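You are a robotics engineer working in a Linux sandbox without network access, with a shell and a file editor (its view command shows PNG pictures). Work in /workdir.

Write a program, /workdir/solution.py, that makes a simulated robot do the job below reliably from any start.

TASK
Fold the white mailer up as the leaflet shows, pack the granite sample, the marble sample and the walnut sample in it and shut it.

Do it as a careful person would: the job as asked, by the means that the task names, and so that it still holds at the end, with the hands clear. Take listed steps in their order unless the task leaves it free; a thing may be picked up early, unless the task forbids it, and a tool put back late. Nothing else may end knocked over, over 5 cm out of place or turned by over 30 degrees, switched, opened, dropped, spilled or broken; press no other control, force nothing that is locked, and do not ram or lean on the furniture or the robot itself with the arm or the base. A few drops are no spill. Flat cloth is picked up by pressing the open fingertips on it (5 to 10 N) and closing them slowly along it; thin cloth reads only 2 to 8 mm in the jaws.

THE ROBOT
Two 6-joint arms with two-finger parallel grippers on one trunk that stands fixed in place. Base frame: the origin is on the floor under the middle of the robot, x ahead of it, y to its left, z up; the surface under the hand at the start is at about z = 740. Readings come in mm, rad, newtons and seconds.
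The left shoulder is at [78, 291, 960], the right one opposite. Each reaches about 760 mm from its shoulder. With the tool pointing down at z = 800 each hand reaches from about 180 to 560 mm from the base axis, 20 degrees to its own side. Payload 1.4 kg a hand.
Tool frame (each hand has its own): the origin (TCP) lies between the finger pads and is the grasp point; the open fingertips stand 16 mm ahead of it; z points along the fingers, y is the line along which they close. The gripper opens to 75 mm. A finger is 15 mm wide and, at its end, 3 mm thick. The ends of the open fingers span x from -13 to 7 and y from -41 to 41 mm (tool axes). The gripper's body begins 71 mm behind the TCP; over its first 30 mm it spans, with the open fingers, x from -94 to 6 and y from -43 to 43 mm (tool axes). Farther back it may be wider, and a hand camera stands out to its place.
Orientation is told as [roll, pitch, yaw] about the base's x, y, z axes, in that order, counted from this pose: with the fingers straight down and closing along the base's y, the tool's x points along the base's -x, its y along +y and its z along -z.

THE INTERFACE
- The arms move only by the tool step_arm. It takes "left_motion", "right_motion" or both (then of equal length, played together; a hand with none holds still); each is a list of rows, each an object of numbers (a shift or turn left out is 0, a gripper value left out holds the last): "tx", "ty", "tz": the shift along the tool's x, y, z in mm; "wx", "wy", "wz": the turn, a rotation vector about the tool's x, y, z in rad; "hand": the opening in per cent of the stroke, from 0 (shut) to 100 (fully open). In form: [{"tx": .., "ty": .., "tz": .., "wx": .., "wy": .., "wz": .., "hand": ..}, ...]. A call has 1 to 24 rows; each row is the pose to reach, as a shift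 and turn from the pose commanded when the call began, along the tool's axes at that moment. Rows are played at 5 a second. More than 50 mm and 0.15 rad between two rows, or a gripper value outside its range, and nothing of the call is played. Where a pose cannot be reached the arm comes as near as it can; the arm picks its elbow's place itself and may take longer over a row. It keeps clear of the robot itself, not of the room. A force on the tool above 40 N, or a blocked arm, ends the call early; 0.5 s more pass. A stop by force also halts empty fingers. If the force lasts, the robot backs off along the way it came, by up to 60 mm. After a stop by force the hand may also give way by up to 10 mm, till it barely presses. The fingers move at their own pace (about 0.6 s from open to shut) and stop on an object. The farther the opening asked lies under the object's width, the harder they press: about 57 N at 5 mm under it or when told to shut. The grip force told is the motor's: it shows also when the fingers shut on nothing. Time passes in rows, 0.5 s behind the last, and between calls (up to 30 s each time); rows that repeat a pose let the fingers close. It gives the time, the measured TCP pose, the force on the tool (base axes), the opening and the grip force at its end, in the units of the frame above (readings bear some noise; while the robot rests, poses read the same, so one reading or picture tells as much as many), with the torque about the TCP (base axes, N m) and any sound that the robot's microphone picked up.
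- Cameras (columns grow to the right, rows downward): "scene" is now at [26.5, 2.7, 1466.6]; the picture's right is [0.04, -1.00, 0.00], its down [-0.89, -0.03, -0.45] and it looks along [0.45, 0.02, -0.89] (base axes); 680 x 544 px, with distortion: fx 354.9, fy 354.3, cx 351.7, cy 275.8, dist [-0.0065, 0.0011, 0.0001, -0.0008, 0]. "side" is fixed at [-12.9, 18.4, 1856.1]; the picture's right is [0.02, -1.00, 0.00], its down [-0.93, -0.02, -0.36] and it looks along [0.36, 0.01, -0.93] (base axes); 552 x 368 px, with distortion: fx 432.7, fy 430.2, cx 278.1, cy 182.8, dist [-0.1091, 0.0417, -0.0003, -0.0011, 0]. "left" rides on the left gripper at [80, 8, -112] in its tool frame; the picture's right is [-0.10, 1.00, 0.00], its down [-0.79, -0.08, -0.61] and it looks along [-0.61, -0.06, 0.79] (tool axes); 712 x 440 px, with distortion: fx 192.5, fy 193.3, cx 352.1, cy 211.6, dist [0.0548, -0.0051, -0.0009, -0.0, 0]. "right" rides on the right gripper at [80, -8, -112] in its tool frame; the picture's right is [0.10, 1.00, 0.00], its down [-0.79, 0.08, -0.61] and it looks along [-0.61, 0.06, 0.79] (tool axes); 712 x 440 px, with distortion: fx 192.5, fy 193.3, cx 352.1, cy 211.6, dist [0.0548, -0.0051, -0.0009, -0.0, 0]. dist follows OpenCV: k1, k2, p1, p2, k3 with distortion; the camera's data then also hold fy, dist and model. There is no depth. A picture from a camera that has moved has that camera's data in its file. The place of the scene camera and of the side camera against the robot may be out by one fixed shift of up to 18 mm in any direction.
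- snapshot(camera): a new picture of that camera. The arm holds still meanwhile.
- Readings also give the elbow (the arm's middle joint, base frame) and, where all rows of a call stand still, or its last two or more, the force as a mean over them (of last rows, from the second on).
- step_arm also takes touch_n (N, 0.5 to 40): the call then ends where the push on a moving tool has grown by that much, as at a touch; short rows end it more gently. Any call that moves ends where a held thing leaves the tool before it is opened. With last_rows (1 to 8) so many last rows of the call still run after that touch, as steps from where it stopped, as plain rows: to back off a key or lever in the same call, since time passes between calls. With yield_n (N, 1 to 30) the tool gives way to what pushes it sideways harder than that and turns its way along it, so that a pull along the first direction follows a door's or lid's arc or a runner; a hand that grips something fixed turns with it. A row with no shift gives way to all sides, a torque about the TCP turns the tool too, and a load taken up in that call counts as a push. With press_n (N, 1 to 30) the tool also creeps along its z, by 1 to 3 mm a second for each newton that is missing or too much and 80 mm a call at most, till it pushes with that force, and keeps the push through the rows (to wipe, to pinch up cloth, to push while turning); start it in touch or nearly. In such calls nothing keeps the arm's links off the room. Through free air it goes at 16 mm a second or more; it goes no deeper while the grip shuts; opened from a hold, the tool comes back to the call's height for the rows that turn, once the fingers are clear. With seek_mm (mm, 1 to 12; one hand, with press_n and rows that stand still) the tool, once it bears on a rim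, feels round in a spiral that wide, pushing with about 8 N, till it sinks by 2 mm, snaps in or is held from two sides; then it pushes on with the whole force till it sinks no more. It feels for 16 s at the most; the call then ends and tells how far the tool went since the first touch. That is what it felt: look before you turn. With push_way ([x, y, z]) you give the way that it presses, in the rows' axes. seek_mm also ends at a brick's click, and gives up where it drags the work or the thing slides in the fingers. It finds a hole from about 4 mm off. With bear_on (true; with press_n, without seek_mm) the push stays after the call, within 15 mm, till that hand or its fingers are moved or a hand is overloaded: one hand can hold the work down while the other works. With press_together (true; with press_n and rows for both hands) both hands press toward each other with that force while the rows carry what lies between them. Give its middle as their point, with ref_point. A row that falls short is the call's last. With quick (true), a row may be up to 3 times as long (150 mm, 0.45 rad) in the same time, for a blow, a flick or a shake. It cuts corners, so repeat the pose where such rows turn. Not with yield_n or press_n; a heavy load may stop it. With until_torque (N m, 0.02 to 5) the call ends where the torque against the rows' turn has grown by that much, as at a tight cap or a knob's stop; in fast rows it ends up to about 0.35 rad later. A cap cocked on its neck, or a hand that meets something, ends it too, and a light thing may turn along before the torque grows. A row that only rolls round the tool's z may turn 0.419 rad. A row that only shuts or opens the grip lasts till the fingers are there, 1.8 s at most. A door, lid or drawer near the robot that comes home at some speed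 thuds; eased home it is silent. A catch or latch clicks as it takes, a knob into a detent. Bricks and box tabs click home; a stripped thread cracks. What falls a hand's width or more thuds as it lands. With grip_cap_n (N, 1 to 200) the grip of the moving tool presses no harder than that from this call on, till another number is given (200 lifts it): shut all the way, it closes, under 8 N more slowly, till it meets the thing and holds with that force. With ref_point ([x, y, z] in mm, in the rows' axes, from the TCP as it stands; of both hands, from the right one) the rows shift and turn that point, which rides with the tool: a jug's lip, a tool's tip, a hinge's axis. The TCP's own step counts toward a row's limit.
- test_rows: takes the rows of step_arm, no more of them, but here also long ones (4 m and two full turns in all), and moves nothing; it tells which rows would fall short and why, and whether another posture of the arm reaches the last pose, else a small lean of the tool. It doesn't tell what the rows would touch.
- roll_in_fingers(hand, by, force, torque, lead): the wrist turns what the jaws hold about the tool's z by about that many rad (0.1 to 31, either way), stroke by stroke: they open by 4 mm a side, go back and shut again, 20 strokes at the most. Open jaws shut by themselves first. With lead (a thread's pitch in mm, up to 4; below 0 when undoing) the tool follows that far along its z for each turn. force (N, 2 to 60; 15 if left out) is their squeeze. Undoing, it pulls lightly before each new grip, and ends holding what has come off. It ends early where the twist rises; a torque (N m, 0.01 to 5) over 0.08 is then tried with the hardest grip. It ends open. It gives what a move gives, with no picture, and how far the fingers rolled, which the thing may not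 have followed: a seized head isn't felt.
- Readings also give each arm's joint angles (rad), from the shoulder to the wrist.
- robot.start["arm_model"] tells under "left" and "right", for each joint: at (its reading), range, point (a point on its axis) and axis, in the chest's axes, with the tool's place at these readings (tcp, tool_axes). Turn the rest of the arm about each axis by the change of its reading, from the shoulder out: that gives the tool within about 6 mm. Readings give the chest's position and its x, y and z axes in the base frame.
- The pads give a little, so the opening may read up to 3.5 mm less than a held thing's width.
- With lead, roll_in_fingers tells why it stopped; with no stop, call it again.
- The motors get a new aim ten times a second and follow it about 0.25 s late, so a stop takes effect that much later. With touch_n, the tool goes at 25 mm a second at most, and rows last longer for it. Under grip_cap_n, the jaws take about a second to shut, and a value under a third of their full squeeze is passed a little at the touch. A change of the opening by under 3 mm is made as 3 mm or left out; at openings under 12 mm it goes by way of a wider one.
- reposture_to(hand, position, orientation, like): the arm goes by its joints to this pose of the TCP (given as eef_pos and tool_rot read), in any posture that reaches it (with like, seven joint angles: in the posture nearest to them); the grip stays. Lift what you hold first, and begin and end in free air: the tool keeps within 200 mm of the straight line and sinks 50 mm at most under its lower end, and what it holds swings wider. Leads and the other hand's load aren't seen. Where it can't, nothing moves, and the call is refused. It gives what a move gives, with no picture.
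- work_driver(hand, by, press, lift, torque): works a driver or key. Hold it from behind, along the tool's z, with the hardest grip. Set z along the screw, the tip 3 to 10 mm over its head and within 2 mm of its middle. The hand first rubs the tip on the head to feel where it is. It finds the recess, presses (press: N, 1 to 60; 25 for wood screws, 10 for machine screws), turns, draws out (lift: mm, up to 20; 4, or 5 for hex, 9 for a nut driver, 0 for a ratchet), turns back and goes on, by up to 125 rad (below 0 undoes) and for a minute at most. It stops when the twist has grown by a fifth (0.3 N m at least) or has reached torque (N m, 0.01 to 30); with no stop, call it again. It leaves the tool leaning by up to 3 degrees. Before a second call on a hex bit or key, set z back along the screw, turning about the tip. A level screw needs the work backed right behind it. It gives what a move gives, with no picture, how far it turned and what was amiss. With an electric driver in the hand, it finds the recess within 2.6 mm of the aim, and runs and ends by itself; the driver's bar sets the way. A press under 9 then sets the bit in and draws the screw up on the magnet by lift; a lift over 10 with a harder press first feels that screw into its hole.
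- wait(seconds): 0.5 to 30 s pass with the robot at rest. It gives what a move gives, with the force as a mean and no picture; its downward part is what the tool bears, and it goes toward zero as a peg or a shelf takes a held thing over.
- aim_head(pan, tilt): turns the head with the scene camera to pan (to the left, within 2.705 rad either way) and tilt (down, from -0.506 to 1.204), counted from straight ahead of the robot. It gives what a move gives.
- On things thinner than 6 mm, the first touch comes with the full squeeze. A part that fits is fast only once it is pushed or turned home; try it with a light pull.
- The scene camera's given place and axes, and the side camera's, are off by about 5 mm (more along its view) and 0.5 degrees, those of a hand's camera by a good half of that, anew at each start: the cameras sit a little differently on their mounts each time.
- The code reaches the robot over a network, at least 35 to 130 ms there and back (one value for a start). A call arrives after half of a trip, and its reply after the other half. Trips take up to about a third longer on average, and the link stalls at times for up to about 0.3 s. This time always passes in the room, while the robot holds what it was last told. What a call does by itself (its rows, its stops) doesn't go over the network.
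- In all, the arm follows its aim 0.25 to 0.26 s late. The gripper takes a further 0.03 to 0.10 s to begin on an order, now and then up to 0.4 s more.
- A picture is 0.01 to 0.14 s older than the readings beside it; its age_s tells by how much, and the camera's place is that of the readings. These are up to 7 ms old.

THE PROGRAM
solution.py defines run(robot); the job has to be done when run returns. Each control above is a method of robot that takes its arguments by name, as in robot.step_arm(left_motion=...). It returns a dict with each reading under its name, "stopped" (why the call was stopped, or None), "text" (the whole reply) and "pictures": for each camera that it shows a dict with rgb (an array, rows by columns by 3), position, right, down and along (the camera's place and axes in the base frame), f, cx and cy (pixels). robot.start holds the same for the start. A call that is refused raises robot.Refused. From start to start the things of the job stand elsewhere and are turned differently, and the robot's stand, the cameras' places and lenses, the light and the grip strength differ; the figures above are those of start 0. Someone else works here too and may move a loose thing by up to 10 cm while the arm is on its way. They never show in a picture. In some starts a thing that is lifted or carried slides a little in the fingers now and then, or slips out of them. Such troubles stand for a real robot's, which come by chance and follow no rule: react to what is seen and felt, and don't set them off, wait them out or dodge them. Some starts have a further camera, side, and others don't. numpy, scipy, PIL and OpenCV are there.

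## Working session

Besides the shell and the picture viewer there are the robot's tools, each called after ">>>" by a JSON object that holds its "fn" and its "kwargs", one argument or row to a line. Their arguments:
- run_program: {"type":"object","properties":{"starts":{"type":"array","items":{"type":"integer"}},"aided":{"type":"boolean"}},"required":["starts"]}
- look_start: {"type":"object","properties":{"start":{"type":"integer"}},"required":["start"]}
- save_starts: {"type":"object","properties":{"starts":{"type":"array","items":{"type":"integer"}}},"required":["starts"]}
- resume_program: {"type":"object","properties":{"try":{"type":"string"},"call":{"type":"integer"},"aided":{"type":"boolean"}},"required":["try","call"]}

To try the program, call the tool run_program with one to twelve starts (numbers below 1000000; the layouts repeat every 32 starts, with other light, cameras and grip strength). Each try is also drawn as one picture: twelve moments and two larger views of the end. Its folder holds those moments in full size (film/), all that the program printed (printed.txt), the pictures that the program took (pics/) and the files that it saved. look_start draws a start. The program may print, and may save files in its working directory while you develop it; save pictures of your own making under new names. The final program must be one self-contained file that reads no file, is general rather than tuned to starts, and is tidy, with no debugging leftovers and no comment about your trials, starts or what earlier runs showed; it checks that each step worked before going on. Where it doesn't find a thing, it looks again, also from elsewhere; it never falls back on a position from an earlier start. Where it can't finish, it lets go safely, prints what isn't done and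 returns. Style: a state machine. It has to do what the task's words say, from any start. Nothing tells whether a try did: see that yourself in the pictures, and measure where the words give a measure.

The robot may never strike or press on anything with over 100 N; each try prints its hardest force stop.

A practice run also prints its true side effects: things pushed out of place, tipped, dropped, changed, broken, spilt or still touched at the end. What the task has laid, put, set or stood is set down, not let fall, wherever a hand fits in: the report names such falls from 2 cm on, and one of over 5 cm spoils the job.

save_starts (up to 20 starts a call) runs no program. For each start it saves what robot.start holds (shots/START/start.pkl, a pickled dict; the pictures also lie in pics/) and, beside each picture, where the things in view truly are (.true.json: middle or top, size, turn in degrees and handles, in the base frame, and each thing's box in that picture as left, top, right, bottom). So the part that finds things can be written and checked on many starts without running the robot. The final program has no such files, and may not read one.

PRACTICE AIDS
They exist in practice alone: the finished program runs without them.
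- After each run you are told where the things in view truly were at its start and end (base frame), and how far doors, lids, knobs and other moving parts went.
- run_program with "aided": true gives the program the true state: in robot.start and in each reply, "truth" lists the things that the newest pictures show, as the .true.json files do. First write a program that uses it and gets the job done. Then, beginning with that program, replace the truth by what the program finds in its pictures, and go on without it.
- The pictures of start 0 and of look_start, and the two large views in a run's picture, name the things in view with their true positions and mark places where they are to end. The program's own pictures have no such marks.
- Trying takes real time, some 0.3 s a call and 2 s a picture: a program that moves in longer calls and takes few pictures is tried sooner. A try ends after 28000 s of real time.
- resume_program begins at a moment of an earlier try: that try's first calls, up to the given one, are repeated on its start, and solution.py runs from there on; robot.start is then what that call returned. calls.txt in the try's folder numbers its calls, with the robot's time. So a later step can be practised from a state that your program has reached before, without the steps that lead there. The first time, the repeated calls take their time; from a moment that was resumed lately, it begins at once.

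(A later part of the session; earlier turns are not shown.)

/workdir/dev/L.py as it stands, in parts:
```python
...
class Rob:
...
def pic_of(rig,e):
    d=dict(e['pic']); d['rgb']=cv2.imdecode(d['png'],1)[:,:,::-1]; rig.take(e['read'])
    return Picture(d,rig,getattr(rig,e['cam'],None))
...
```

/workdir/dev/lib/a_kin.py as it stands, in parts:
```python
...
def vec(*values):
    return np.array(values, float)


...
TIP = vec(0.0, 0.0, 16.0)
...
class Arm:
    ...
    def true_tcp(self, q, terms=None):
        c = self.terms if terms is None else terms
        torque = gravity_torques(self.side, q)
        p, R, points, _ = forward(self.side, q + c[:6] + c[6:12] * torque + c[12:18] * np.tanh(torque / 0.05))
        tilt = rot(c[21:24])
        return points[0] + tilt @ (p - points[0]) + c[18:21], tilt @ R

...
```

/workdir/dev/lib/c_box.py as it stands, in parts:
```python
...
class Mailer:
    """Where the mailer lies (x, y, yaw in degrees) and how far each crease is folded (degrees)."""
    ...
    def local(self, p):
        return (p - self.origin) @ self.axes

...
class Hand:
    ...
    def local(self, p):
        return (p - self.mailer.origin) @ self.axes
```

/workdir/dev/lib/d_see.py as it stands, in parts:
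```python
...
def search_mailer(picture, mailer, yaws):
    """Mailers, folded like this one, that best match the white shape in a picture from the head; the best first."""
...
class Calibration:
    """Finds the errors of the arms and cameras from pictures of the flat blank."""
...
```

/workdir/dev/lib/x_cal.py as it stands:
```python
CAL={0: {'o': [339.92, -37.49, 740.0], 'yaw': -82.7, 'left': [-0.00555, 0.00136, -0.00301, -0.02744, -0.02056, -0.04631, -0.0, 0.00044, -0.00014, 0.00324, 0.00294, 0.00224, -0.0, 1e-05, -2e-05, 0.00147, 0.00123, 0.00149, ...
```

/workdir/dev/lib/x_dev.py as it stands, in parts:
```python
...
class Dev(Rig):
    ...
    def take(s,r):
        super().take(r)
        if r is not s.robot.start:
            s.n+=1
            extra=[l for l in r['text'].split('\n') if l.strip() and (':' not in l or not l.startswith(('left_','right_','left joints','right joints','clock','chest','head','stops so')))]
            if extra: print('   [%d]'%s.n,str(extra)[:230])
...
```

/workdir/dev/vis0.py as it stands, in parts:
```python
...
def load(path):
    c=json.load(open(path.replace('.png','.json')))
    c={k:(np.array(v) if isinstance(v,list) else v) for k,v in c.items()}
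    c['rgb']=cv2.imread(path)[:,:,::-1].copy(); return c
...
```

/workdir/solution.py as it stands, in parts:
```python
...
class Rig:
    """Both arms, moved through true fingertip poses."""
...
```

```bash
cd /workdir; for f in g0 g1 g2 g3 g4 f9 L off show cmd; do echo "#### $f"; cat dev/$f.py; done; cut -c1-300 dev/lib/x_cal.py
```

```text
#### g0
def rest(rig,*arms):
    rig.swing(*[(a,Step(vec(300,300*a.side,900),tool_axes((0,0,-1),(-1,0,0)))) for a in arms or rig.arms])
def drag(rig,box,goal,spots,press=7):
    def step(arm,t,Z,N=0,drive=0):
        m=lambda t:Mailer(*(box.origin+(goal.origin-box.origin)*t)[:2],box.yaw+wrap(goal.yaw-box.yaw)*t).at(*spots[arm],Z)
        return arm.leaned(Step(m(t),tool_axes((0,-.35*arm.side,-1),(-1,.3*arm.side,0)),0,-N*EZ+drive*unit(m(t+.01)-m(t))))
    rig.swing(*[(a,step(a,0,50)) for a in spots]); rig.move(*[(a,step(a,0,8)) for a in spots],speed=15); rig.settle(*spots)
    rig.move(*[(a,[step(a,0,2),step(a,0,2,press)]) for a in spots],speed=4); print('press',[a.force for a in spots])
    n=max(4,int(max(np.linalg.norm(step(a,1,0).p-step(a,0,0).p) for a in spots)/8))
    rig.move(*[(a,[step(a,i/n,2,press,.55*press) for i in range(n+1)]) for a in spots],speed=50); print('lag',[(a.aim.p-a.pose().p,a.force) for a in spots])
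    rig.move(*[(a,[step(a,1,2,press),step(a,1,4),step(a,1,50)]) for a in spots],speed=15)
def pin(rig,H,X,Y,pointing,camera,N=16):
    rig.move((H.arm,H((X,Y,9),pointing,camera)),speed=18); rig.settle(H.arm,tolerance=1.5)
    rig.move((H.arm,[H((X,Y,3),pointing,camera),H((X,Y,2.5),pointing,camera,push=(0,0,-N))]),speed=4); print('pin',H.local(H.arm.pose().p),H.arm.force@H.axes)
def unpin(rig,H,dx=0,dy=0,dz=70):
    a=H.arm.aim._replace(push=np.zeros(3)); rig.move((H.arm,[a,a._replace(p=a.p+6*EZ),a._replace(p=a.p+H.axes@(dx,dy,dz))]),speed=15)
#### g1
def rest(rig,*arms):
    rig.swing(*[(a,Step(vec(300,300*a.side,900),tool_axes((0,0,-1),(-1,0,0)))) for a in arms or rig.arms])
def pin(rig,H,X,Y,pointing,camera,N=20,Z=0):
    low=Z+3+max(abs(tool_axes(pointing,camera)[2,0])*6,abs(tool_axes(pointing,camera)[2,1])*2)
    rig.swing((H.arm,H((X,Y-(20 if pointing[1]>.25 else 0),max(80,Z+50)),pointing,camera)))
    rig.move((H.arm,H((X,Y,low+6),pointing,camera)),speed=18); rig.settle(H.arm,tolerance=1.5)
    rig.move((H.arm,[H((X,Y,low-2),pointing,camera),H((X,Y,low-2),pointing,camera,push=(0,0,-N))]),speed=4); say('pin',H.local(H.arm.pose().p),H.arm.force@H.axes)
def unpin(rig,H,dx=0,dy=0,dz=75):
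    a=H.arm.aim._replace(push=np.zeros(3)); rig.move((H.arm,[a,a._replace(p=a.p+8*EZ),a._replace(p=a.p+H.axes@(dx,dy,dz))]),speed=15)

def brace(rig,W,force):
    H=rig.other(W.arm); return H,H.aim._replace(push=H.aim.push*EZ+W.axes@force)
def swinger(W,hinge,out,P,camera,G=0):
    hinge=vec(*hinge,0); out=vec(*out,0); y=tool_axes(P,camera)[:,1]; off=-y*np.sign(y@out)*G/2
    def S(r,a,z=0,along=0,up=0,side=0):
        d,n=out*cosd(a)+EZ*sind(a),EZ*cosd(a)-out*sind(a)
        return W(hinge+d*r-n*side+z*EZ+off,P,camera,G,n*up-d*along)
    def where():
        p=W.local(W.arm.pose().p)-off-hinge; return vec(math.hypot(p@out,p[2]),math.degrees(math.atan2(p[2],p@out)),p[2])
    return S,where
def engage(rig,W,S,where,r,F,out,low=0):
    A=W.arm
    rig.swing((A,S(r+6,0,60))); rig.move((A,S(r+6,0,8+low)),speed=15); rig.settle(A)
    rig.move((A,[S(r+6,0,low),S(r+6,0,low,0,-7)]),speed=3); z=low if rig.off else where()[2]; s=f'engage z={z:.1f}'
    rig.move((A,[S(r+6,0,z,F/2,-4-F*.6),S(r-4,0,z,F,-4-F*.9)]),brace(rig,W,vec(*out,0)*F*.55),speed=3); s+=f' {where()} F{A.force@W.axes}'
    rig.move((A,[S(r-4,0,z,F,-F*k) for k in(.9,.6,.3,0)]),speed=3); say(s,f' {where()} F{A.force@W.axes}')
    return z
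def scoop(rig,W,hinge,out,r,camera,F,T,top,curl=0):
    A=W.arm; S,where=swinger(W,hinge,out,-vec(*out,0)*.19-EZ,camera,28); z=engage(rig,W,S,where,r,F,out)
    rig.move((A,[S(r-4-curl*(a/top)**2.5,a,z,F,T*min(1,a/18)) for a in np.linspace(0,top,7)]),speed=3); rig.tell(str(where()),W,A.name)
    rig.wait(2.5)
    rig.move((A,[S(r-2,top*.6,0,F*.6,T/2),S(r+3,top*.5),S(r+15,top*.5),S(r+15,top*.5,50)]),brace(rig,W,vec(0,0,0)),speed=10)
def aside(rig,W): rig.swing((W.arm,W((235,-50,130),(-.3,.15,-1),(1,-.7,0))))
def flatten(rig,W,S,where,goal):
    N,a=7,goal-3
    for _ in range(6):
        rig.move((W.arm,S(a,N)),speed=6); now=where()[1]; say('flatten',a,N,where())
        if now>goal-1.2 or rig.off: break
        N=min(N+.6*(goal-now),20); a=min(a+.55*(goal-now),goal+10)
    rig.wait(7)
def front_wall(rig,box):
    W,H=Hand(rig.right,box),Hand(rig.left,box); A=W.arm; t=lambda l,c='scene',**k:rig.tell(l,W,c,**k)
    pin(rig,H,-15,18,(-.6,-.2,-1),(1,0,0),24)
    scoop(rig,W,(32,-61.5),(0,-1),63.2,(1,0,0),13,4,23); t('raised',front=7)
    unpin(rig,H,20,0,75); pin(rig,H,22,18,(-.55,0,-1),(0,-1,0),22)
    S,where=swinger(W,(80,-61.5),(0,-1),(-.3,.25,-1),(1,0,0),28); z=engage(rig,W,S,where,62,7,(0,-1),2)
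    rig.move((A,[S(59,a,z,7,5*min(1,a/15)) for a in(0,5,10,15,22,30)]),speed=4)
    rig.move((A,[S(58,45,2,5,5),S(56,60,2,2,4.5),S(53,75,2,0,4,2),S(50,90,2,0,4,2)]),speed=6)
    rig.move((A,[S(50,a,2,0,4,2) for a in(105,120,135,145)]),brace(rig,W,vec(0,-1,0)),speed=6)
    flatten(rig,W,lambda a,N:S(50,a,2,0,N,2),where,154); t('peak',front=154)
    rig.move((A,[S(50,a,2,0,0,2) for a in(145,120,100,84)]+[S(70,84),S(100,84)]),speed=12); t('free',front=90)
    aside(rig,W); unpin(rig,H,20,0,90)
def back_wall(rig,box):
    W,H=Hand(rig.right,box),Hand(rig.left,box); A=W.arm; t=lambda l,c='scene',**k:rig.tell(l,W,c,**k)
    pin(rig,H,45,185,(-.3,.3,-1),(1,-.7,0),20)
    scoop(rig,W,(97,195),(1,0),55,(0,-1,0),8,3,40); t('raised',right_wing=14)
    def spat(X,z,push=(0,0,0),G=40,p=26): return W(vec(X,198,z)+vec(-sind(p),0,cosd(p))*G/2,(-cosd(p),.05,-sind(p)),(0,-1,0),G,push)
    rig.swing((A,spat(175,50))); rig.move((A,spat(165,9)),speed=12); rig.settle(A)
    rig.move((A,[spat(162,3,(0,0,-1.5)),spat(140,3,(-1,0,-1.5))]),speed=5)
    rig.move((A,[spat(97+43*cosd(a),3+43*sind(a),(-2.5*sind(a),0,2.5*cosd(a))) for a in(10,25,40,55,62)]),speed=6); t('bent',right_wing=60); rig.wait(3)
    def hold(d,s,G,a=0,N=0):
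        Q=turn(EX,a); c=vec(0,61.5,1.5); out=vec(cosd(s),0,sind(s)); tw=a*.36
        P=-out*cosd(tw)-EY*sind(tw)+.05*EY
        return W(Q@(vec(97,198,1.5)+out*d-c)+c,Q@P,Q@(out*sind(tw)-EY*cosd(tw)),G,Q@EZ*N)
    rig.move((A,[hold(44,50,34),hold(44,32,24)]),speed=8); t('rest',right_wing=30)
    rig.move((A,[hold(24,32,16)]),speed=6)
    unpin(rig,H,0,0,90); pin(rig,H,10,-12,(-.5,.05,-1),(1,0,0),20)
    rig.move((A,[hold(24,32,0)]*3),grip_cap_n=6); t('pinch %.1f'%A.gap,right_wing=32)
    rig.move((A,[hold(24,32-a/6,0,a,min(3,a/5)) for a in(7,15,30)]),speed=6)
    rig.move((A,[hold(24,32-a/6,0,a,2) for a in(45,60,75,88)]),speed=9); t('90 %.1f'%A.gap,back=85,lid=7,right_wing=17)
    rig.wait(2); rig.move((A,[hold(24,17,0,a) for a in(75,60,50)]+[hold(24,17,30,50)]*2+[hold(85,17,30,50)]),speed=14,grip_cap_n=200); t('rest',back=48,lid=1,right_wing=17)
    def arc(X,r,a,N=2.5,side=3,P=(-1,.15,-.62)): return W((X,61.5+r*cosd(a)+side*sind(a),1.5+r*sind(a)-side*cosd(a)),P,(0,-1,0),0,(0,-N*sind(a),N*cosd(a)))
    unpin(rig,H,60,0,90); pin(rig,H,166,-25,(-.7,0,-1),(0,-1,0),24)
    rig.swing((A,arc(190,160,26,0,8))); rig.move((A,arc(80,160,26,0,8)))
    rig.move((A,[arc(80,162,a,1.6*min(1,(a-40)/50),8) for a in(42,60,75,90,105,120)]),speed=10)
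    P=(-.6,0,-1)
    rig.move((A,[arc(78,130,130,1.8,8,(-.8,.05,-.8)),arc(75,85,132,2.8,7,P),arc(72,50,135,4,7,P),arc(72,50,145,4,6,P)]),speed=8); t('slid',back=135,lid=3)
    def where(): p=W.local(A.pose().p)-(0,61.5,1.5); return vec(math.hypot(p[1],p[2]),math.degrees(math.atan2(p[2],p[1])+math.asin(6/math.hypot(p[1],p[2]))),p[2])
    flatten(rig,W,lambda a,N:arc(72,50,a,N,6,P),where,154); t('peak',back=154,lid=-3)
    rig.move((A,[arc(72,50,a,0,7,P) for a in(145,132)]+[arc(75,85,130,0,8,P),arc(78,130,128,0,8,(-.8,.05,-.8))]+[arc(80,162,a,0,8) for a in(120,100,85,75)]+[arc(200,150,75,0,8)]),speed=14); t('free',back=90,lid=1)
    aside(rig,W); unpin(rig,H,40,0,100)
#### g2
def ear(rig,W,which,peak=154):
    A=W.arm; sy=-1 if which=='front' else 1; name=W.end+which+' ear'; t=lambda l,c='scene',**k:rig.tell(l,W,c,**k)
    def axes(yaw): return vec(-cosd(yaw),sind(yaw),-1.1),vec(-sind(yaw),-cosd(yaw),0)
    def S(e,gap=0,N=0,d=44,r=15,up=0,wall=88):
        u=vec(0,sy*cosd(wall),sind(wall)); n=vec(0,-sy*sind(wall),cosd(wall))
        along,normal=EX*cosd(e)+n*sind(e),n*cosd(e)-EX*sind(e)
        P,C=axes(np.interp(e,[0,60,150],[-15,5,28] if sy<0 else [-5,8,38]))
        R=tool_axes(P,C); half=1.5+6*abs(R[:,0]@normal)+2*abs(R[:,1]@normal)
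        return W(vec(105,sy*61.5,1.5)+u*r+along*d-normal*(half+gap)+up*EZ,P,C,0,normal*N)
    def B(X,Y,Z=16): return W((X,sy*Y,Z),*axes(-25 if sy<0 else -10))
    def fork(e,G,gap=0,N=0,Z=14):
        along,normal=vec(cosd(e),sind(e),0),vec(-sind(e),cosd(e),0)
        c=min(e,.5*e); R=tool_axes(-.35*along+(.16+(e-c)/150)*normal-EZ,(cosd(c),sind(c),0)); y=R[:,1]*np.sign(R[:,1]@normal)
        return W(vec(105,-61.5,Z)+along*46-normal*(1.5+gap+6*sind(e-c))+y*G/2,R[:,2],R[:,0],G,normal*N)
    if sy<0:
        rig.swing((A,fork(-22,64,31,Z=85))); rig.move((A,fork(-22,64,31)),speed=15); t('behind')
        rig.move((A,[fork(-18,40,10),fork(-8,30,0,1.5)]+[fork(e,30,0,2.5) for e in(10,25,40,55)]),speed=8); t('55',**{name:55}); rig.wait(1)
        rig.move((A,[fork(40,30,6),fork(28,36,16),fork(28,36,16,Z=80)]),speed=14); t('28',**{name:28})
        rig.swing((A,S(0,18,d=80,up=50))); rig.move((A,[S(0,18,d=72),S(0,16,d=46)]),speed=15); t('behind')
        rig.move((A,[S(e,0,2) for e in(15,30,45,60)]),speed=8)
    else:
        rig.swing((A,B(165,122,85))); rig.move((A,B(126,122)),speed=15); t('behind')
        rig.move((A,[B(136,104),B(146,84)]+[S(e,0,2.5*min(1,(e+20)/30)) for e in(0,15,30,45,60)]),speed=8)
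    rig.move((A,[S(e,0,2) for e in(75,90,105,120,132,143,peak)]),speed=8); t('peak',**{name:152}); rig.wait(5)
    rig.move((A,[S(e) for e in(140,125,105,88)]+[S(75,10),S(70,45,up=40)]),speed=14); t('free',**{name:90})
def ears(rig,box,arm,last=False):
    W,H=Hand(arm,box),Hand(rig.other(arm),box)
    pin(rig,H,30,-8,(-.3,.05,-1),(1,0,0),20)
    ear(rig,W,'front'); ear(rig,W,'back')
    if last: upright(rig,W)
    aside(rig,W); unpin(rig,H,40,0,110); aside(rig,H)
def upright(rig,W):
    A=W.arm; P,C=(-.7,.2,-1),(.3,-1,0); t=lambda l,c='scene',**k:rig.tell(l,W,c,**k)
    rig.swing((A,W((95,-105,100),P,C))); rig.move((A,[W((85,-105,42),P,C),W((85,-64,42),P,C,0,(0,2.5,0))]),speed=10); t('front',front=92)
    rig.move((A,[W((85,-100,42),P,C),W((190,-100,110),P,C)]),speed=15)
    P,C=(-1,.15,-.62),(0,-1,0)
    rig.swing((A,W((220,40,150),P,C))); rig.move((A,[W((200,150,150),P,C),W((80,150,150),P,C)])); rig.move((A,W((80,62,150),P,C)),speed=12); t('back',back=92,front=90)
    rig.move((A,[W((80,120,150),P,C),W((200,120,150),P,C)]),speed=15); t('up',back=90)
#### g3
def go(rig,*a,**k):
    if not rig.move(*a,**k): rig.tell('STOP'); raise SystemExit
def side(rig,box,arm):
    W,H=Hand(arm,box),Hand(rig.other(arm),box); A=arm; e=W.end
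    def t(l,c=arm.name,o=0,top=0,i=0): rig.tell(l,W,c,**{e+'outer':o,e+'top':top,e+'inner':i})
    pin(rig,H,55,-15,(-.33,.15,-1),(1,0,0),22)
    scoop(rig,W,(108.3,-10),(1,0),133,(0,-1,0),5,1.2,38,15); t('raised',top=18)
    Y=-12
    def S(x,z,p,G=0,push=(0,0,0)):
        n=vec(-sind(p),0,cosd(p)); return W(vec(x,Y,z)-n*G/2,(-cosd(p),.5*sind(p)**2,-sind(p)),(0,-1,0),G,push)
    def arc(a,p=35,G=0,r=108,N=1.5): return S(108.3+r*cosd(a)+2*sind(a),1.5+r*sind(a)-2*cosd(a),p,G,(-N*sind(a),0,N*cosd(a)))
    rig.swing((A,S(265,60,35))); go(rig,(A,[S(255,6,35),S(226,6,35)]),speed=10)
    go(rig,(A,[arc(10),arc(20),arc(35),arc(50,38,20),arc(65,48,50),arc(80,60,75),arc(95,72,75),arc(108,84,75)]),speed=9)
    t('90',o=88,top=35)
    def over(f,p,G,N=3,c=47):
        top=min(f-10,88); x,z=108.3-6.7*sind(top),64.5+6.7*cosd(top)
        return S(x-c*sind(f)+3*cosd(f),z+c*cosd(f)+3*sind(f),p,G,(-N*cosd(f),0,-N*sind(f)))
    go(rig,(A,[over(55,88,75),over(70,90,75),over(85,90,75)]),speed=6); t('f85',o=90,top=64,i=21)
    go(rig,(A,[over(100,90,75),over(115,90,72,2.5)]),speed=6); t('f115',o=90,top=72,i=43)
    go(rig,(A,[over(125,90,56,2),over(140,90,42,1),over(155,90,31,0)]),speed=5); t('f155',o=90,top=90,i=65)
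    def C(z,G,g=None): return W((109.8-G/2,-12,z),(0,.5,-1),(0,-1,0),G if g is None else g)
    rig.move((A,[C(22,34),C(12,36),C(10,36)]),speed=4); rig.settle(A); t('low',o=90,top=90,i=65)
    rig.move((A,[C(10.5,28),C(11,20),C(12,14),C(12,9,5),C(12,9,5)]),speed=4,grip_cap_n=30); t('pinch %.1f'%A.gap,o=90,top=90,i=90)
    rig.move((A,[C(12,9,14),C(12,9,24),C(30,9,36),C(90,9,36)]),speed=10,grip_cap_n=200); t('open',o=90,top=90,i=90)
    def D(z,N=0): return W((105,-12,z),(0,.5,-1),(0,-1,0),0,(0,0,-N))
    rig.move((A,[D(90),D(77)]),speed=10); rig.settle(A)
    rig.move((A,[D(68,3),D(67,22),D(67,22),D(68),D(100)]),speed=4); t('free',o=90,top=90,i=90)
    aside(rig,W); unpin(rig,H,40,0,110); aside(rig,H)
#### g4
def hold(rig,H,N=25):
    P=(-.36,.3,-1); rig.swing((H.arm,[H((170,-85,115),P,(1,-.3,0)),H((30,-55,95),P,(1,0,0))])); pin(rig,H,12,-15,P,(1,0,0),N)
def leave(rig,H):
    unpin(rig,H,10,-30,85); rig.move((H.arm,H((170,-85,115),(-.36,.3,-1),(1,-.3,0)))); aside(rig,H)
def unwing(rig,W):
    A=W.arm; t=lambda l,c='scene',**k:rig.tell(l,W,c,**k)
    def S(a,N=0,gap=0,w=38,Z=104):
        out,n=vec(cosd(a),-sind(a),0),vec(sind(a),cosd(a),0); y=np.interp(a,[-45,40],[35,60])
        return W(vec(97,61.5,Z)+out*w-n*(4+gap),(-cosd(y),sind(y),-.75),(cosd(y),-sind(y),0),0,n*N)
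    rig.swing((A,S(40,0,25,80,130))); rig.move((A,S(40,0,12)),speed=15); t('front')
    rig.move((A,[S(30,1),S(10,3),S(-10,4),S(-30,4),S(-50,4)]),speed=7); t('back',right_wing=-35,lid=-8); rig.wait(4)
    rig.move((A,[S(-25),S(0),S(15,0,15),S(15,0,25,90,120)]),speed=14); t('free',right_wing=0,lid=0)
def tuck(rig,W,g=20):
    A=W.arm; t=lambda l,c='scene',**k:rig.tell(l,W,c,**k)
    def S(f,p,G=0,back=0):
        u=vec(0,-sind(p+f),cosd(p+f)); P=-EX*cosd(g)-u*sind(g)
        return W(vec(68,61.5-120*sind(p),64.5+120*cosd(p))+u*22+vec(1,-.15,-.1)*back,P,-u,G)
    rig.swing((A,S(0,-3,50,105))); rig.move((A,S(0,-3,50)),speed=15); rig.move((A,[S(0,-3)]*3),grip_cap_n=200); t('pinch %.1f'%A.gap)
    rig.move((A,[S(f,-f*.27) for f in(15,30,45,60)]),speed=8); t('60',tuck=60,lid=-16)
    rig.move((A,[S(f,-f*.27) for f in(75,90,100,112)]),speed=8); t('peak',tuck=112,lid=-30); rig.wait(4)
    rig.move((A,[S(90,-20),S(68,-8)]),speed=12)
    rig.move((A,[S(64,-4),S(64,-4,30),S(64,-4,30),S(64,-4,30,100)]),speed=14); t('free',tuck=66,lid=0)
def wing(rig,W,peak=168):
    A=W.arm; name=W.end+'wing'; t=lambda l,c='scene',**k:rig.tell(l,W,c,**k)
    def S(a,N=0,gap=0,w=36):
        out,n=vec(cosd(a),-sind(a),0),vec(-sind(a),-cosd(a),0); y=np.interp(a,[0,90,168],[0,15,48])
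        P,C=vec(-cosd(y)*cosd(30),sind(y)*cosd(30),-sind(30)),vec(-sind(y),-cosd(y),0)
        return W(vec(97,61.5,104)+out*w-n*(1.5+gap+6*abs(C@n)),P,C,0,n*N)
    rig.swing((A,S(0,0,30,110))); rig.move((A,[S(0,0,22),S(0,0,8)]),speed=15); t('behind')
    rig.move((A,[S(0,2),S(15,4.5),S(30,5),S(45,4)]),speed=6); t('45',**{name:45})
    rig.move((A,[S(a,3.5) for a in(60,75,90,105,120)]),speed=8); t('120',**{name:120})
    rig.move((A,[S(a,3.5) for a in(135,150,160,peak)]),speed=8); t('peak',**{name:peak}); rig.wait(6)
    rig.move((A,[S(a) for a in(150,130,110,95)]+[S(90,0,60)]),speed=14); t('free',**{name:97})
def shut(rig,W,H):
    A=W.arm; t=lambda l,c='scene',**k:rig.tell(l,W,c,**k)
    pin(rig,H,105,-15,(-.65,.1,-1),(0,-1,0),22,63)
    def B(p,N=0,gap=0,X=40):
        u,n=vec(0,-sind(p),cosd(p)),vec(0,cosd(p),sind(p))
        return W(vec(X,61.5,64.5)+u*104+n*(8+gap),(-1,.15,-.62),(0,-1,0),0,-n*N)
    rig.swing((A,B(-12,0,15,200))); rig.move((A,B(-12,0,15))); t('behind')
    rig.move((A,[B(0,1),B(15,3),B(30,3),B(45,2.5),B(65,2.5)]),speed=10); t('65',lid=65); rig.wait(2)
    rig.move((A,[B(50),B(30),B(25,0,20)]),speed=14); t('rest',lid=36)
    def V(p,f,r=28,up=0,wide=0,push=1):
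        c=np.interp(p,[35,70],[12,38]); K=vec(0,61.5-120*sind(p),64.5+120*cosd(p)); a=p+f
        df,nf,nl=vec(0,-sind(a),cosd(a)),vec(0,cosd(a),sind(a)),vec(0,cosd(p),sind(p)); e=vec(0,cosd(c),sind(c)); P=unit(vec(-.4,sind(c),-cosd(c)))
        G=(r*sind(f)+1.5-1.5*cosd(f))/cosd(p-c)
        return W(K+r*df+1.5*nf+e*G/2-10*EX-P*up,P,EX,G+wide,-push*(nf*np.clip((f-66)/7,0,6)+nl*2))
    rig.move((A,V(36,70,28,50,24,0))); rig.move((A,[V(36,70,28,0,24,0),V(38,85,28,0,14),V(42,100,28,0,6)]),speed=6); t('grip',tuck=98,lid=42)
    rig.move((A,[V(48,110),V(54,114)]),speed=6); t('54',tuck=114,lid=54)
    rig.move((A,[V(60,114),V(66,112),V(73,106,24)]),speed=6); t('73',tuck=106,lid=73)
    def D(p,N):
        c=30; e=vec(0,cosd(c),sind(c)); at=vec(-10,61.5-100*sind(p),67+100*cosd(p))
        return W(at-e*30,vec(-.4,sind(c),-cosd(c)),EX,60,(0,0,-N))
    rig.move((A,[D(76,2),D(82,4),D(90,8)]),speed=5); t('90',tuck=90,lid=90)
    rig.move((A,[D(90,16)]*2)); t('press'); rig.wait(5)
    rig.move((A,[D(90,0),D(50,0)]),speed=6); t('free'); rig.wait(5); t('later')
#### f9
def run(robot):
    rig=setup(robot,0)
    try:
        box=Mailer(381.3,-24.3,-90); L,R=Hand(rig.left,box),Hand(rig.right,box)
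        rig.expect(box,front=91,back=89,left_outer=90,left_top=90,left_inner=90,left_front_ear=90,left_back_ear=90,right_front_ear=90,right_back_ear=90,right_outer=90,right_top=90,right_inner=90)
        if not rig.off:
            for a in rig.arms: rig.anchor(a)
        aside(rig,L); aside(rig,R); rig.tell('go',R); rig.tell('go',L)
        hold(rig,L); tuck(rig,R); wing(rig,R); aside(rig,R); leave(rig,L)
        hold(rig,R); wing(rig,L); aside(rig,L); leave(rig,R); box=rig.truebox(); L,R=Hand(rig.left,box),Hand(rig.right,box)
        shut(rig,R,L)
    finally: rig.save()
#### L
# load the library for offline work
import glob,pickle,time,json,sys
for f in sorted(glob.glob('/workdir/dev/lib/[a-w]_*.py')): exec(compile(open(f).read(),f,'exec'))
np.set_printoptions(precision=2,suppress=True,linewidth=170)
class Rob:
    def __init__(s,st): s.start=st
def pic_of(rig,e):
    d=dict(e['pic']); d['rgb']=cv2.imdecode(d['png'],1)[:,:,::-1]; rig.take(e['read'])
    return Picture(d,rig,getattr(rig,e['cam'],None))
def draw(p,m,sc=2,reach=1.5):
    im=cv2.resize(p.rgb[:,:,::-1],None,fx=sc,fy=sc,interpolation=cv2.INTER_CUBIC); e=Edges(p,m); o,f=e.measure(reach)
    for uv,ok,r in zip(e.pixels,f,e.ridge): cv2.circle(im,tuple(((uv+.5)*sc-.5).round().astype(int).tolist()),1,((255,120,0) if r else (0,200,0)) if ok else (0,0,255),-1)
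    return im
def sheet(ims,cols,name='a'):
    h=max(i.shape[0] for i in ims); w=max(i.shape[1] for i in ims)
    ims=[cv2.copyMakeBorder(i,0,h-i.shape[0],0,w-i.shape[1],0) for i in ims]; cols=min(cols,len(ims))
    while len(ims)%cols: ims.append(ims[0]*0)
    cv2.imwrite(f'/workdir/view/{name}.png',np.vstack([np.hstack(ims[i:i+cols]) for i in range(0,len(ims),cols)]))
def start(s): return pickle.load(open(f'/workdir/shots/{s}/start.pkl','rb'))
def start_truth(s):
    T=json.load(open(glob.glob(f'/workdir/shots/{s}/pics/*scene.true.json')[0])); T=T if isinstance(T,list) else T.get('things',T)
    return {t['name']:t for t in T}
#### off
# offline kinematic + clearance check of /workdir/solution.py: python3 dev/off.py x y yaw
import sys,pickle
exec(open('/workdir/solution.py').read())
from scipy.spatial import cKDTree
def cloud(g,side):
    P=[];tag=[]
    for s in range(0,72,6):
        xb=np.interp(s,[0,51,71],[-6,-50,-90]); t=np.interp(s,[0,26,71],[2,9,22])
        for x in np.linspace(xb,6,max(2,int((6-xb)/10))):
            for sg in(1,-1): P+= [(x,sg*(g/2+t),-s),(x,sg*g/2,-s)]; tag+=['tip' if s<25 else 'finger']*2
    for s in(87,102,117):
        for x in np.linspace(-94,6,8):
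            for y in np.linspace(-43,43,7): P.append((x,y,-s)); tag.append('body')
    for s in range(125,220,15):
        for a in range(0,360,30): r=32 if s<160 else 42; P.append((-44+r*cosd(a),r*sind(a),-s)); tag.append('motor')
    for d in np.array(np.meshgrid(*[[-1,0,1]]*3)).reshape(3,-1).T: P.append(vec(80,8*side,-132)+d*16); tag.append('cam')
    for t in np.linspace(0,1,6): P.append(vec(-10,0,-150)*t+vec(70,8*side,-140)*(1-t)); tag.append('cam')
    return np.array(P),np.array(tag)
GRID={}
for n,(par,cr,way,poly) in PANELS.items():
    c=np.array(poly,np.float32); lo,hi=c.min(0),c.max(0)
    g=[(x,y,1.5) for x in np.arange(lo[0],hi[0]+1,4) for y in np.arange(lo[1],hi[1]+1,4) if cv2.pointPolygonTest(c,(float(x),float(y)),False)>=0]
    GRID[n]=np.array(g+[(*p,1.5) for p in poly])
class Fake:
    offline=True; Refused=RuntimeError
    def __init__(s,box):
        st=pickle.load(open('/workdir/shots/0/start.pkl','rb')); s.box=box; s.worst={}
        s.pose={n:(vec(*st[n+'_eef_pos']),Rotation.from_euler('xyz',st[n+'_tool_rot']).as_matrix()@DOWN) for n in('left','right')}; s.gap=dict(left=75,right=75)
        s.start=s.reply(); s.rows=0
    def reply(s):
        r=dict(stopped=None,text='',clock=0,truth=[dict(name='white mailer',centre=[340,-38,741])])
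        for n,(p,R) in s.pose.items():
            q=inverse(1 if n=='left' else -1,p,R)
            r.update({n+'_eef_pos':list(p),n+'_tool_rot':list(Rotation.from_matrix(R@DOWN.T).as_euler('xyz')),n+'_joint angles':list(np.insert(q,2,0)),n+'_contact_force':[0,0,0],n+'_finger_gap':s.gap[n],n+'_finger_force':0})
        return r
    def note(s,k,v):
        if v<s.worst.get(k,1e9): s.worst[k]=v
    def clouds(s):
        C={}
        for n,(p,R) in s.pose.items():
            side=1 if n=='left' else -1; q=inverse(side,p,R); pts=forward(side,q)[2]; s.note(n[0]+' joints',joint_room(q)*100)
            a=Arm(n); a.terms=np.array(CAL[0][n]); p,R=a.true_tcp(q)
            P,tag=cloud(s.gap[n],side); P=(P+TIP)@R.T+p
            for i,j,r in((2,3,38),(3,4,42)):
                ax=unit(pts[j]-pts[i]); u=unit(cross(ax,EZ+.01)); v=cross(ax,u)
                Q=[pts[i]+(pts[j]-pts[i])*t+r*(u*cosd(b)+v*sind(b)) for t in np.linspace(0,1.1,14 if i==2 else 5) for b in range(0,360,40)]
                P=np.vstack([P,Q]); tag=np.concatenate([tag,['arm']*len(Q)])
            C[n]=P,tag
            s.note(n[0]+' table',P[(tag!='tip')&(tag!='finger'),2].min()-740); s.note(n[0]+' keepout',body_room(side,q))
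        return C
    def sweep(s,C):
        for pn,g in GRID.items():
            T=cKDTree(s.box.points(pn,g))
            for n,(P,tag) in C.items():
                d=T.query(P,distance_upper_bound=30)[0]
                if d.min()<12: s.note(f'SWING {n[0]}.{tag[d.argmin()]}~{short(pn)}',d.min())
    def step_arm(s,**k):
        f=sys._getframe(); free=False
        while f: free|=f.f_code.co_name=='swing'; f=f.f_back
        base=dict(s.pose); N=len(k.get('left_motion') or k['right_motion']); s.rows+=N
        for i in range(N):
            for n in s.pose:
                if n+'_motion' in k:
                    r=k[n+'_motion'][i]; p,R=base[n]; s.pose[n]=p+R@[r['tx'],r['ty'],r['tz']],R@rot([r['wx'],r['wy'],r['wz']]); s.gap[n]=r['hand']*.75
            if i%2==0 or i==N-1: C=s.clouds(); s.note('hands',cKDTree(C['left'][0]).query(C['right'][0])[0].min()); free and s.sweep({n:c for n,c in C.items() if n+'_motion' in k})
        return s.reply()
    def wait(s,seconds): return s.reply()
    def report(s,label,arms=()):
        C=s.clouds()
        for a in arms: P,tag=cloud(a.aim.grip,a.side); C[a.name][0][:len(P)]=P@a.aim.R.T+a.aim.p
        out=[f'{k}={v:.0f}' for k,v in s.worst.items() if v<(8 if 'joints' in k else 20)]; s.worst={}
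        for pn,g in GRID.items():
            T=cKDTree(s.box.points(pn,g))
            for n,(P,tag) in C.items():
                d=T.query(P)[0]
                for t in('finger','body','motor','cam','arm'):
                    if d[tag==t].min()<(5 if t=='finger' else 9): out.append(f'{n[0]}.{t}~{short(pn)}')
        z=[np.round(s.box.axes.T@a.aim.R[:,2],1).tolist() for a in arms]
        print(label,z,*out)
a=[float(v) for v in sys.argv[1:4]] or [375,0,-90]
f=Fake(Mailer(*a)); run(f); print('rows',f.rows)
#### show
import sys,pickle,cv2,numpy as np
# show.py run cam|all [n list] [crop x0,y0,x1,y1] [scale] [cols]
run=sys.argv[1]; log=pickle.load(open(f'/workdir/runs/{run}/log.pkl','rb'))
sel=sys.argv[2].split(','); crop=[int(v) for v in sys.argv[3].split(',')] if len(sys.argv)>3 and sys.argv[3]!='-' else None
sc=float(sys.argv[4]) if len(sys.argv)>4 else 1; cols=int(sys.argv[5]) if len(sys.argv)>5 else 3
ims=[]
for e in log:
    if e['cam'] in sel or str(e['n']) in sel:
        im=cv2.imdecode(e['pic']['png'],1)
        if crop: im=im[crop[1]:crop[3],crop[0]:crop[2]]
        im=cv2.resize(im,None,fx=sc,fy=sc,interpolation=cv2.INTER_CUBIC if sc>1 else cv2.INTER_AREA)
        cv2.putText(im,f"{e['n']} {e['cam']} {e.get('label','')}",(3,14),0,0.5,(0,0,255),1); ims.append(im)
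h=max(i.shape[0] for i in ims); w=max(i.shape[1] for i in ims)
ims=[cv2.copyMakeBorder(i,0,h-i.shape[0],0,w-i.shape[1],0) for i in ims]; cols=min(cols,len(ims))
while len(ims)%cols: ims.append(ims[0]*0)
cv2.imwrite('/workdir/view/a.png',np.vstack([np.hstack(ims[i:i+cols]) for i in range(0,len(ims),cols)]))
#### cmd
import sys,pickle
e=[e for e in pickle.load(open(f'/workdir/runs/{sys.argv[1]}/log.pkl','rb')) if e['n']==int(sys.argv[2])][0]
open('/workdir/dev/x_cmd.py','w').write('CMD='+repr({k:(p.tolist(),R.tolist()) for k,(p,R) in e['command'].items()})+'''
def recommand(rig):
    for a in rig.arms:
        if not rig.off: a.command=tuple(np.array(v) for v in CMD[a.name])
''')
CAL={0: {'o': [339.92, -37.49, 740.0], 'yaw': -82.7, 'left': [-0.00555, 0.00136, -0.00301, -0.02744, -0.02056, -0.04631, -0.0, 0.00044, -0.00014, 0.00324, 0.00294, 0.00224, -0.0, 1e-05, -2e-05, 0.00147, 0.00123, 0.00149, -6.8261, -0.19995, 0.26023, 0.00427, -0.00842, 0.00158, 0.18402, -1.77406, 1.74
```

View /workdir/start0/pics/000_scene.png

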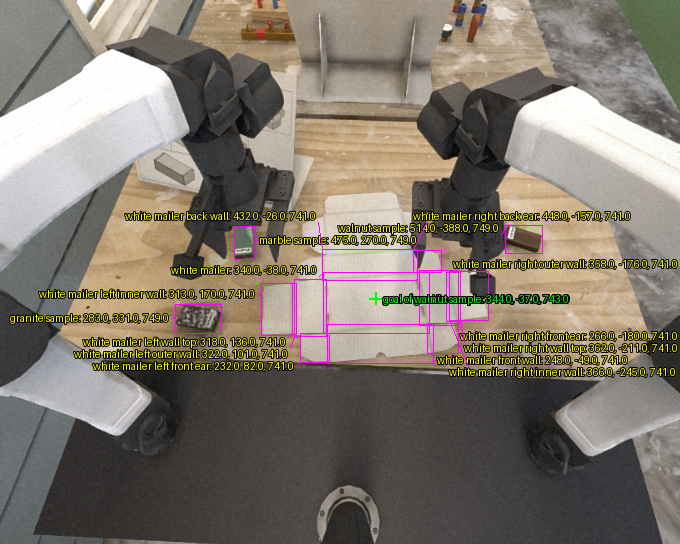

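```bash
cd /workdir; ls runs | tr '\n' ' '; python3 - <<'E'
import pickle
for r in ('005_start0',):
    log=pickle.load(open(f'runs/{r}/log.pkl','rb'))
    print(type(log),len(log)); e=log[0]; print(e.keys()); print({k:(v if not hasattr(v,'shape') else v.shape) for k,v in e['pic'].items()}); print(e['read'].keys())
    print([(e['cam'],e.get('label')) for e in log])
E
cat dev/tab.py; sed -n 1,60p dev/cal_off.py
```

```text
003_start0 004_start0 005_start0 005_start12 005_start14 006_start0 007_start0 008_start0 009_start0 010_start0 011_start0 011_start12 011_start14 012_start0 012_start12 013_start0 014_start0 015_start0 016_start0 017_start0 018_start0 019_start0 020_start0 021_start0 022_start0 023_start0 024_start0 025_start0 026_start0 027_start0 028_start0 029_start0 030_start0 031_start0 032_start0 033_start0 034_start0 035_start0 036_start0 037_start0 038_start0 039_start0 040_start0 041_start0 042_start0 043_start0 044_start0 045_start0 046_start0 047_start0 048_start0 049_start0 050_start0 051_start0 <class 'list'> 61
dict_keys(['cam', 'pic', 'truth', 'read', 'cmd'])
{'position': (3,), 'right': (3,), 'down': (3,), 'along': (3,), 'f': 354.9, 'cx': 351.7, 'cy': 275.8, 'fy': 354.3, 'dist': (5,), 'model': 'radial', 'age_s': 0.043, 'png': (612970,)}
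dict_keys(['stopped', 'text', 'clock', 'left_eef_pos', 'left_tool_rot', 'left_contact_force', 'left_ft_torque', 'left_finger_gap', 'left_finger_force', 'left_joint angles', 'left_elbow', 'right_eef_pos', 'right_tool_rot', 'right_contact_force', 'right_ft_torque', 'right_finger_gap', 'right_finger_force', 'right_joint angles', 'right_elbow', "left joints allow a turn about the tool's z of", "right joints allow a turn about the tool's z of", 'chest position', 'chest axes', 'head pan, tilt'])
[('scene', None), ('left', None), ('left', None), ('left', None), ('left', None), ('left', None), ('left', None), ('scene', None), ('left', None), ('left', None), ('left', None), ('left', None), ('left', None), ('left', None), ('scene', None), ('left', None), ('left', None), ('left', None), ('left', None), ('left', None), ('left', None), ('scene', None), ('left', None), ('left', None), ('left', None), ('left', None), ('left', None), ('left', None), ('scene', None), ('left', None), ('left', None), ('right', None), ('right', None), ('right', None), ('right', None), ('right', None), ('right', None), ('scene', None), ('right', None), ('right', None), ('right', None), ('right', None), ('right', None), ('right', None), ('scene', None), ('right', None), ('right', None), ('right', None), ('right', None), ('right', None), ('right', None), ('scene', None), ('right', None), ('right', None), ('right', None), ('right', None), ('right', None), ('right', None), ('scene', None), ('right', None), ('right', None)]
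import sys; sys.path.insert(0,'/workdir/dev')
from vis0 import *
out=[]
for s in range(22):
    c=load(f'/workdir/shots/{s}/pics/000_side.png')
    im=rect(c,[0,0,740],np.array([0,-1.,0]),np.array([1.,0,0]),(-700,700),(50,1000),0.28)
    for x in range(100,1000,100): cv2.line(im,(0,int((1000-x)*.28)),(im.shape[1],int((1000-x)*.28)),(255,0,0) if x==400 else (0,90,255),1) if x in(200,400,600) else None
    cv2.line(im,(196,0),(196,300),(255,0,0),1); cv2.putText(im,str(s),(3,20),0,0.7,(255,255,0),2); out.append(im)
out+=[out[0]*0]*3
cv2.imwrite('/workdir/view/a.png',np.vstack([np.hstack(out[i:i+5]) for i in range(0,25,5)])[:,:,::-1])
import sys; sys.path.insert(0,'/workdir/dev')
import pickle, fit0
exec(open('/workdir/dev/lib/a_kin.py').read())
np.set_printoptions(precision=2,suppress=True,linewidth=170)
F=pickle.load(open('/workdir/dev/fits0.pkl','rb')); out={}
for st in (0,12,14):
    log=pickle.load(open(f'/workdir/runs/005_start{st}/log.pkl','rb')); o,Rb=fit0.boxpose(log); out[st]=dict(o=o.round(2).tolist(),yaw=round(float(np.degrees(rotvec(Rb)[2])),2))
    for h in('left','right'):
        a=Arm(h); D=[]
        for i,e in enumerate(log):
            if e['cam']!=h or F[st,i]['inl']<110: continue
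            a.take(e['read']); f=F[st,i]; p,R=forward(a.side,a.joints)[:2]
            C=np.linalg.inv(f['A'])+np.diag([.3**2]*3+[.001**2]*3)
            D.append((a.joints,p,R,f['x'],np.linalg.cholesky(np.linalg.inv(C)).T))
        def res(c):
            r=[]
            for q,p,R,x,L in D:
                pt,Rt=a.true_tcp(q,c); pt=pt+Rt@c[24:27]; Rt=Rt@rot(c[27:30])
                r.append(L@(np.r_[pt-p,rotvec(Rt@R.T)]-x))
            return np.r_[np.concatenate(r)/1.3,c/ARM_SPREAD]
        from scipy.optimize import least_squares
        s=least_squares(res,np.zeros(30),x_scale=ARM_SPREAD); c=s.x; out[st][h]=c.round(5).tolist()
        print(st,h,np.sqrt((s.fun[:-30]**2).mean()).round(2),np.degrees(c[:18]),c[18:21],np.degrees(c[21:24]),c[24:27],np.degrees(c[27:]))
open('/workdir/dev/lib/x_cal.py','w').write('CAL='+repr(out)+'\n')
```

```bash
cd /workdir; sed -i 's/\bNAMES\b/TN/g' dev/lib/x_dev.py; cat > dev/t_cal.py <<'E'
exec(open('/workdir/dev/L.py').read()); exec(open('/workdir/dev/lib/x_cal.py').read())
for st in map(int,sys.argv[1:]):
    log=pickle.load(open(f'/workdir/runs/005_start{st}/log.pkl','rb'))
    rig=Rig(Rob(log[0]['read'])); cal=Calibration()
    t0=time.time(); p=pic_of(rig,log[0]); m=search_mailer(p,Mailer(400,0,0),range(-180,180,4))[0]
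    fit([p],m,[],[20,20,5],vec(.01,.01,.01,1e-5,1e-5,1e-5),(6,4,3,2,2)); print('scene',m.pose,CAL[st]['o'],CAL[st]['yaw'],time.time()-t0)
    print(cal.add(p,m))
    L=[e for e in log if e['cam']=='left']; R=[e for e in log if e['cam']=='right']
    for n in range(0,26,2):
        s=''
        for e in (L[n],R[n]):
            t0=time.time(); p=pic_of(rig,e); ok=cal.add(p,m); s+=f'{ok} {time.time()-t0:.2f} '
        # error against stored calibration at all logged poses, in the blank's frame
        true=Mailer(*CAL[st]['o'][:2],CAL[st]['yaw']); out=[]
        for a,E in ((rig.left,L),(rig.right,R)):
            d=[]
            for e in E:
                a.take(e['read']); p1,R1=a.true_tcp(a.joints); p2,R2=a.true_tcp(a.joints,np.array(CAL[st][a.name]))
                d.append(m.local(p1+R1@TIP)-true.local(p2+R2@TIP))
            d=np.array(d); out+=[d.mean(0),np.abs(d).max(0)]
        print(n,s,m.pose,*out)
E
python3 dev/t_cal.py 0 12 14
```

```text
scene [331.2  -32.72 -83.07] [339.92, -37.49, 740.0] -82.7 3.160355806350708
True
0 True 0.09 True 0.09  [343.01 -39.62 -82.62] [ 0.68  0.68 -2.92] [1.93 2.1  4.42] [-3.29  2.85  2.29] [4.19 4.38 5.91]
2 True 0.10 True 0.10  [344.66 -36.94 -82.88] [ 0.06 -0.11  0.67] [1.37 1.62 3.01] [-2.11 -0.12  0.11] [2.71 1.2  1.43]
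4 True 0.11 True 0.11  [344.86 -37.46 -82.96] [ 0.22  0.17 -0.42] [0.86 0.55 1.21] [-0.85  0.62 -2.1 ] [1.58 1.85 2.65]
6 True 0.12 True 0.11  [344.07 -37.04 -83.04] [ 0.41  0.34 -0.64] [0.97 0.66 1.34] [-0.14 -0.1  -1.81] [1.66 1.89 2.37]
8 True 0.11 True 0.12  [344.95 -37.19 -82.9 ] [ 0.63  0.54 -0.52] [1.32 0.95 0.97] [ 0.18 -0.47  1.1 ] [1.03 1.1  1.8 ]
10 True 0.13 True 0.12  [344.89 -37.47 -82.9 ] [ 1.03  0.57 -0.8 ] [1.74 1.03 1.28] [ 0.05 -0.21  0.76] [0.72 0.72 1.41]
12 True 0.12 True 0.12  [344.51 -37.8  -82.96] [ 0.64  0.33 -0.17] [1.3  0.93 0.51] [-0.04  0.15  0.05] [0.57 0.86 0.84]
14 True 0.11 True 0.14  [344.61 -38.06 -82.94] [ 0.53  0.57 -0.47] [1.07 1.05 0.83] [-0.32  0.11  0.29] [0.68 0.75 0.96]
16 True 0.16 True 0.12  [344.62 -38.13 -82.96] [ 0.46  0.45 -0.31] [1.   0.9  0.66] [-0.29  0.13  0.19] [0.68 0.76 0.89]
18 True 0.14 True 0.14  [344.83 -37.71 -82.91] [ 0.43  0.42 -0.39] [0.94 0.87 0.77] [-0.25 -0.12  0.97] [0.5  0.44 1.18]
20 True 0.13 True 0.15  [344.78 -37.53 -82.93] [ 0.16  0.39 -0.36] [0.63 0.76 0.67] [-0.16 -0.23  1.03] [0.39 0.5  1.16]
22 True 0.15 True 0.14  [344.84 -37.78 -82.94] [ 0.32  0.38 -0.39] [0.81 0.72 0.77] [-0.1  -0.26  0.53] [0.45 0.54 0.66]
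24 True 0.17 True 0.15  [344.68 -37.8  -82.95] [ 0.35  0.35 -0.35] [0.85 0.69 0.7 ] [-0.07 -0.24  0.22] [0.48 0.66 0.44]
scene [450.04 -15.45 -94.84] [453.87, -12.49, 740.0] -95.18 2.8912904262542725
True
0 True 0.14 True 0.12  [449.51 -10.9  -94.81] [ 5.37 -2.59 -2.01] [6.23 3.87 3.23] [-4.15  1.55 -3.02] [5.19 2.77 4.78]
2 True 0.10 True 0.10  [448.66 -10.02 -94.87] [ 0.94 -0.65 -1.3 ] [1.57 1.72 2.84] [-1.38  1.44 -3.67] [2.27 2.23 4.57]
4 True 0.10 True 0.18  [449.3   -9.59 -94.88] [ 0.39 -0.81 -0.15] [1.13 2.38 1.73] [-0.29 -0.07 -2.56] [1.07 1.09 3.38]
6 True 0.13 True 0.09  [449.55 -10.6  -94.88] [ 0.26 -0.36  0.83] [0.58 0.9  1.47] [-0.91 -0.5  -3.19] [1.79 1.78 3.99]
8 True 0.10 True 0.11  [448.99 -10.26 -94.98] [ 0.46 -0.39  1.01] [0.82 0.88 1.61] [-0.93 -0.07 -2.48] [1.74 1.57 3.44]
10 True 0.11 True 0.10  [448.81 -10.25 -94.92] [ 0.55 -0.68  1.  ] [0.88 1.17 1.61] [-0.73 -0.03 -2.22] [1.59 1.32 3.11]
12 True 0.11 True 0.11  [448.95 -10.8  -94.89] [ 0.24 -0.56  0.74] [0.78 1.27 1.18] [-0.83 -0.49 -0.85] [1.43 1.51 1.48]
14 True 0.12 True 0.12  [449.21 -10.7  -94.84] [ 0.06 -0.38  0.2 ] [0.85 1.62 0.84] [-0.6  -0.56 -0.07] [1.22 1.58 0.7 ]
16 True 0.13 True 0.12  [448.9  -10.35 -94.84] [ 0.12 -0.4   0.09] [0.8  1.37 0.49] [-0.5  -0.47 -0.08] [1.11 1.65 0.79]
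18 True 0.13 True 0.13  [448.57 -10.16 -94.83] [ 0.24 -0.41  0.14] [0.84 1.23 0.63] [-0.55 -0.5   0.02] [1.16 1.59 0.79]
20 True 0.13 True 0.14  [448.77 -10.03 -94.81] [ 0.14 -0.41  0.2 ] [0.65 1.15 0.77] [-0.53 -0.5   0.16] [1.03 1.54 0.85]
22 True 0.13 True 0.14  [448.56  -9.89 -94.8 ] [ 0.1  -0.48  0.29] [0.65 1.24 0.91] [-0.42 -0.26 -0.1 ] [0.91 1.24 0.74]
24 True 0.14 True 0.14  [448.17 -10.3  -94.83] [-0.01 -0.59  0.08] [0.55 1.33 0.74] [-0.36 -0.03 -0.56] [0.68 0.59 1.04]
scene [316.19  25.97 -64.16] [310.07, 19.52, 740.0] -64.23 2.6678857803344727
True
0 True 0.09 True 0.09  [308.98  18.14 -64.19] [-5.44 -0.72 -0.87] [6.68 1.38 1.94] [ 4.38 -1.65  1.87] [5.96 4.78 4.58]
2 True 0.10 True 0.10  [309.34  17.99 -64.19] [-3.83 -3.48 -1.38] [5.27 4.11 1.81] [-0.53 -0.77  1.49] [1.47 3.13 2.65]
4 True 0.10 True 0.10  [308.35  19.1  -64.14] [-1.69 -2.36 -0.41] [3.51 3.05 1.29] [-0.37 -0.99  0.68] [0.88 2.68 1.65]
6 True 0.09 True 0.10  [307.82  19.59 -64.16] [-1.19 -0.96  0.48] [2.76 1.47 1.39] [ 0.05 -0.92 -0.54] [0.87 2.2  1.2 ]
8 True 0.10 True 0.10  [306.81  19.51 -64.21] [-0.81 -0.34 -0.31] [1.7  0.67 0.84] [ 0.2  -0.86 -1.04] [1.34 2.3  1.63]
10 True 0.11 True 0.11  [306.82  20.12 -64.18] [-0.63 -0.31 -0.26] [1.63 0.56 0.78] [ 0.24 -0.7  -0.07] [0.58 0.95 0.75]
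12 True 0.11 True 0.15  [306.86  20.24 -64.17] [-0.38 -0.42 -0.38] [1.24 0.67 0.51] [ 0.4  -0.66 -0.31] [0.68 0.9  0.86]
14 True 0.12 True 0.12  [306.78  19.9  -64.22] [-0.02 -0.22 -0.69] [0.85 0.53 0.93] [ 0.22 -0.55 -0.21] [0.71 1.1  0.78]
16 True 0.12 True 0.12  [306.52  20.22 -64.23] [ 0.41 -0.01 -1.06] [0.65 0.33 1.24] [ 0.25 -0.54 -0.22] [0.68 1.07 0.64]
18 True 0.12 True 0.13  [306.42  20.37 -64.2 ] [ 0.42 -0.03 -0.99] [0.71 0.27 1.15] [ 0.4  -0.38 -0.44] [0.8  0.94 0.91]
20 True 0.13 True 0.13  [306.54  20.22 -64.22] [ 0.15 -0.17 -0.64] [0.57 0.43 0.84] [ 0.35 -0.38 -0.45] [0.77 0.89 1.01]
22 True 0.13 True 0.14  [306.59  20.22 -64.25] [ 0.22 -0.07 -0.6 ] [0.5  0.37 0.74] [ 0.29 -0.54 -0.33] [0.67 0.86 0.83]
24 True 0.14 True 0.14  [306.8   20.11 -64.24] [ 0.11 -0.09 -0.4 ] [0.55 0.35 0.56] [ 0.25 -0.5  -0.22] [0.56 0.81 0.6 ]
```

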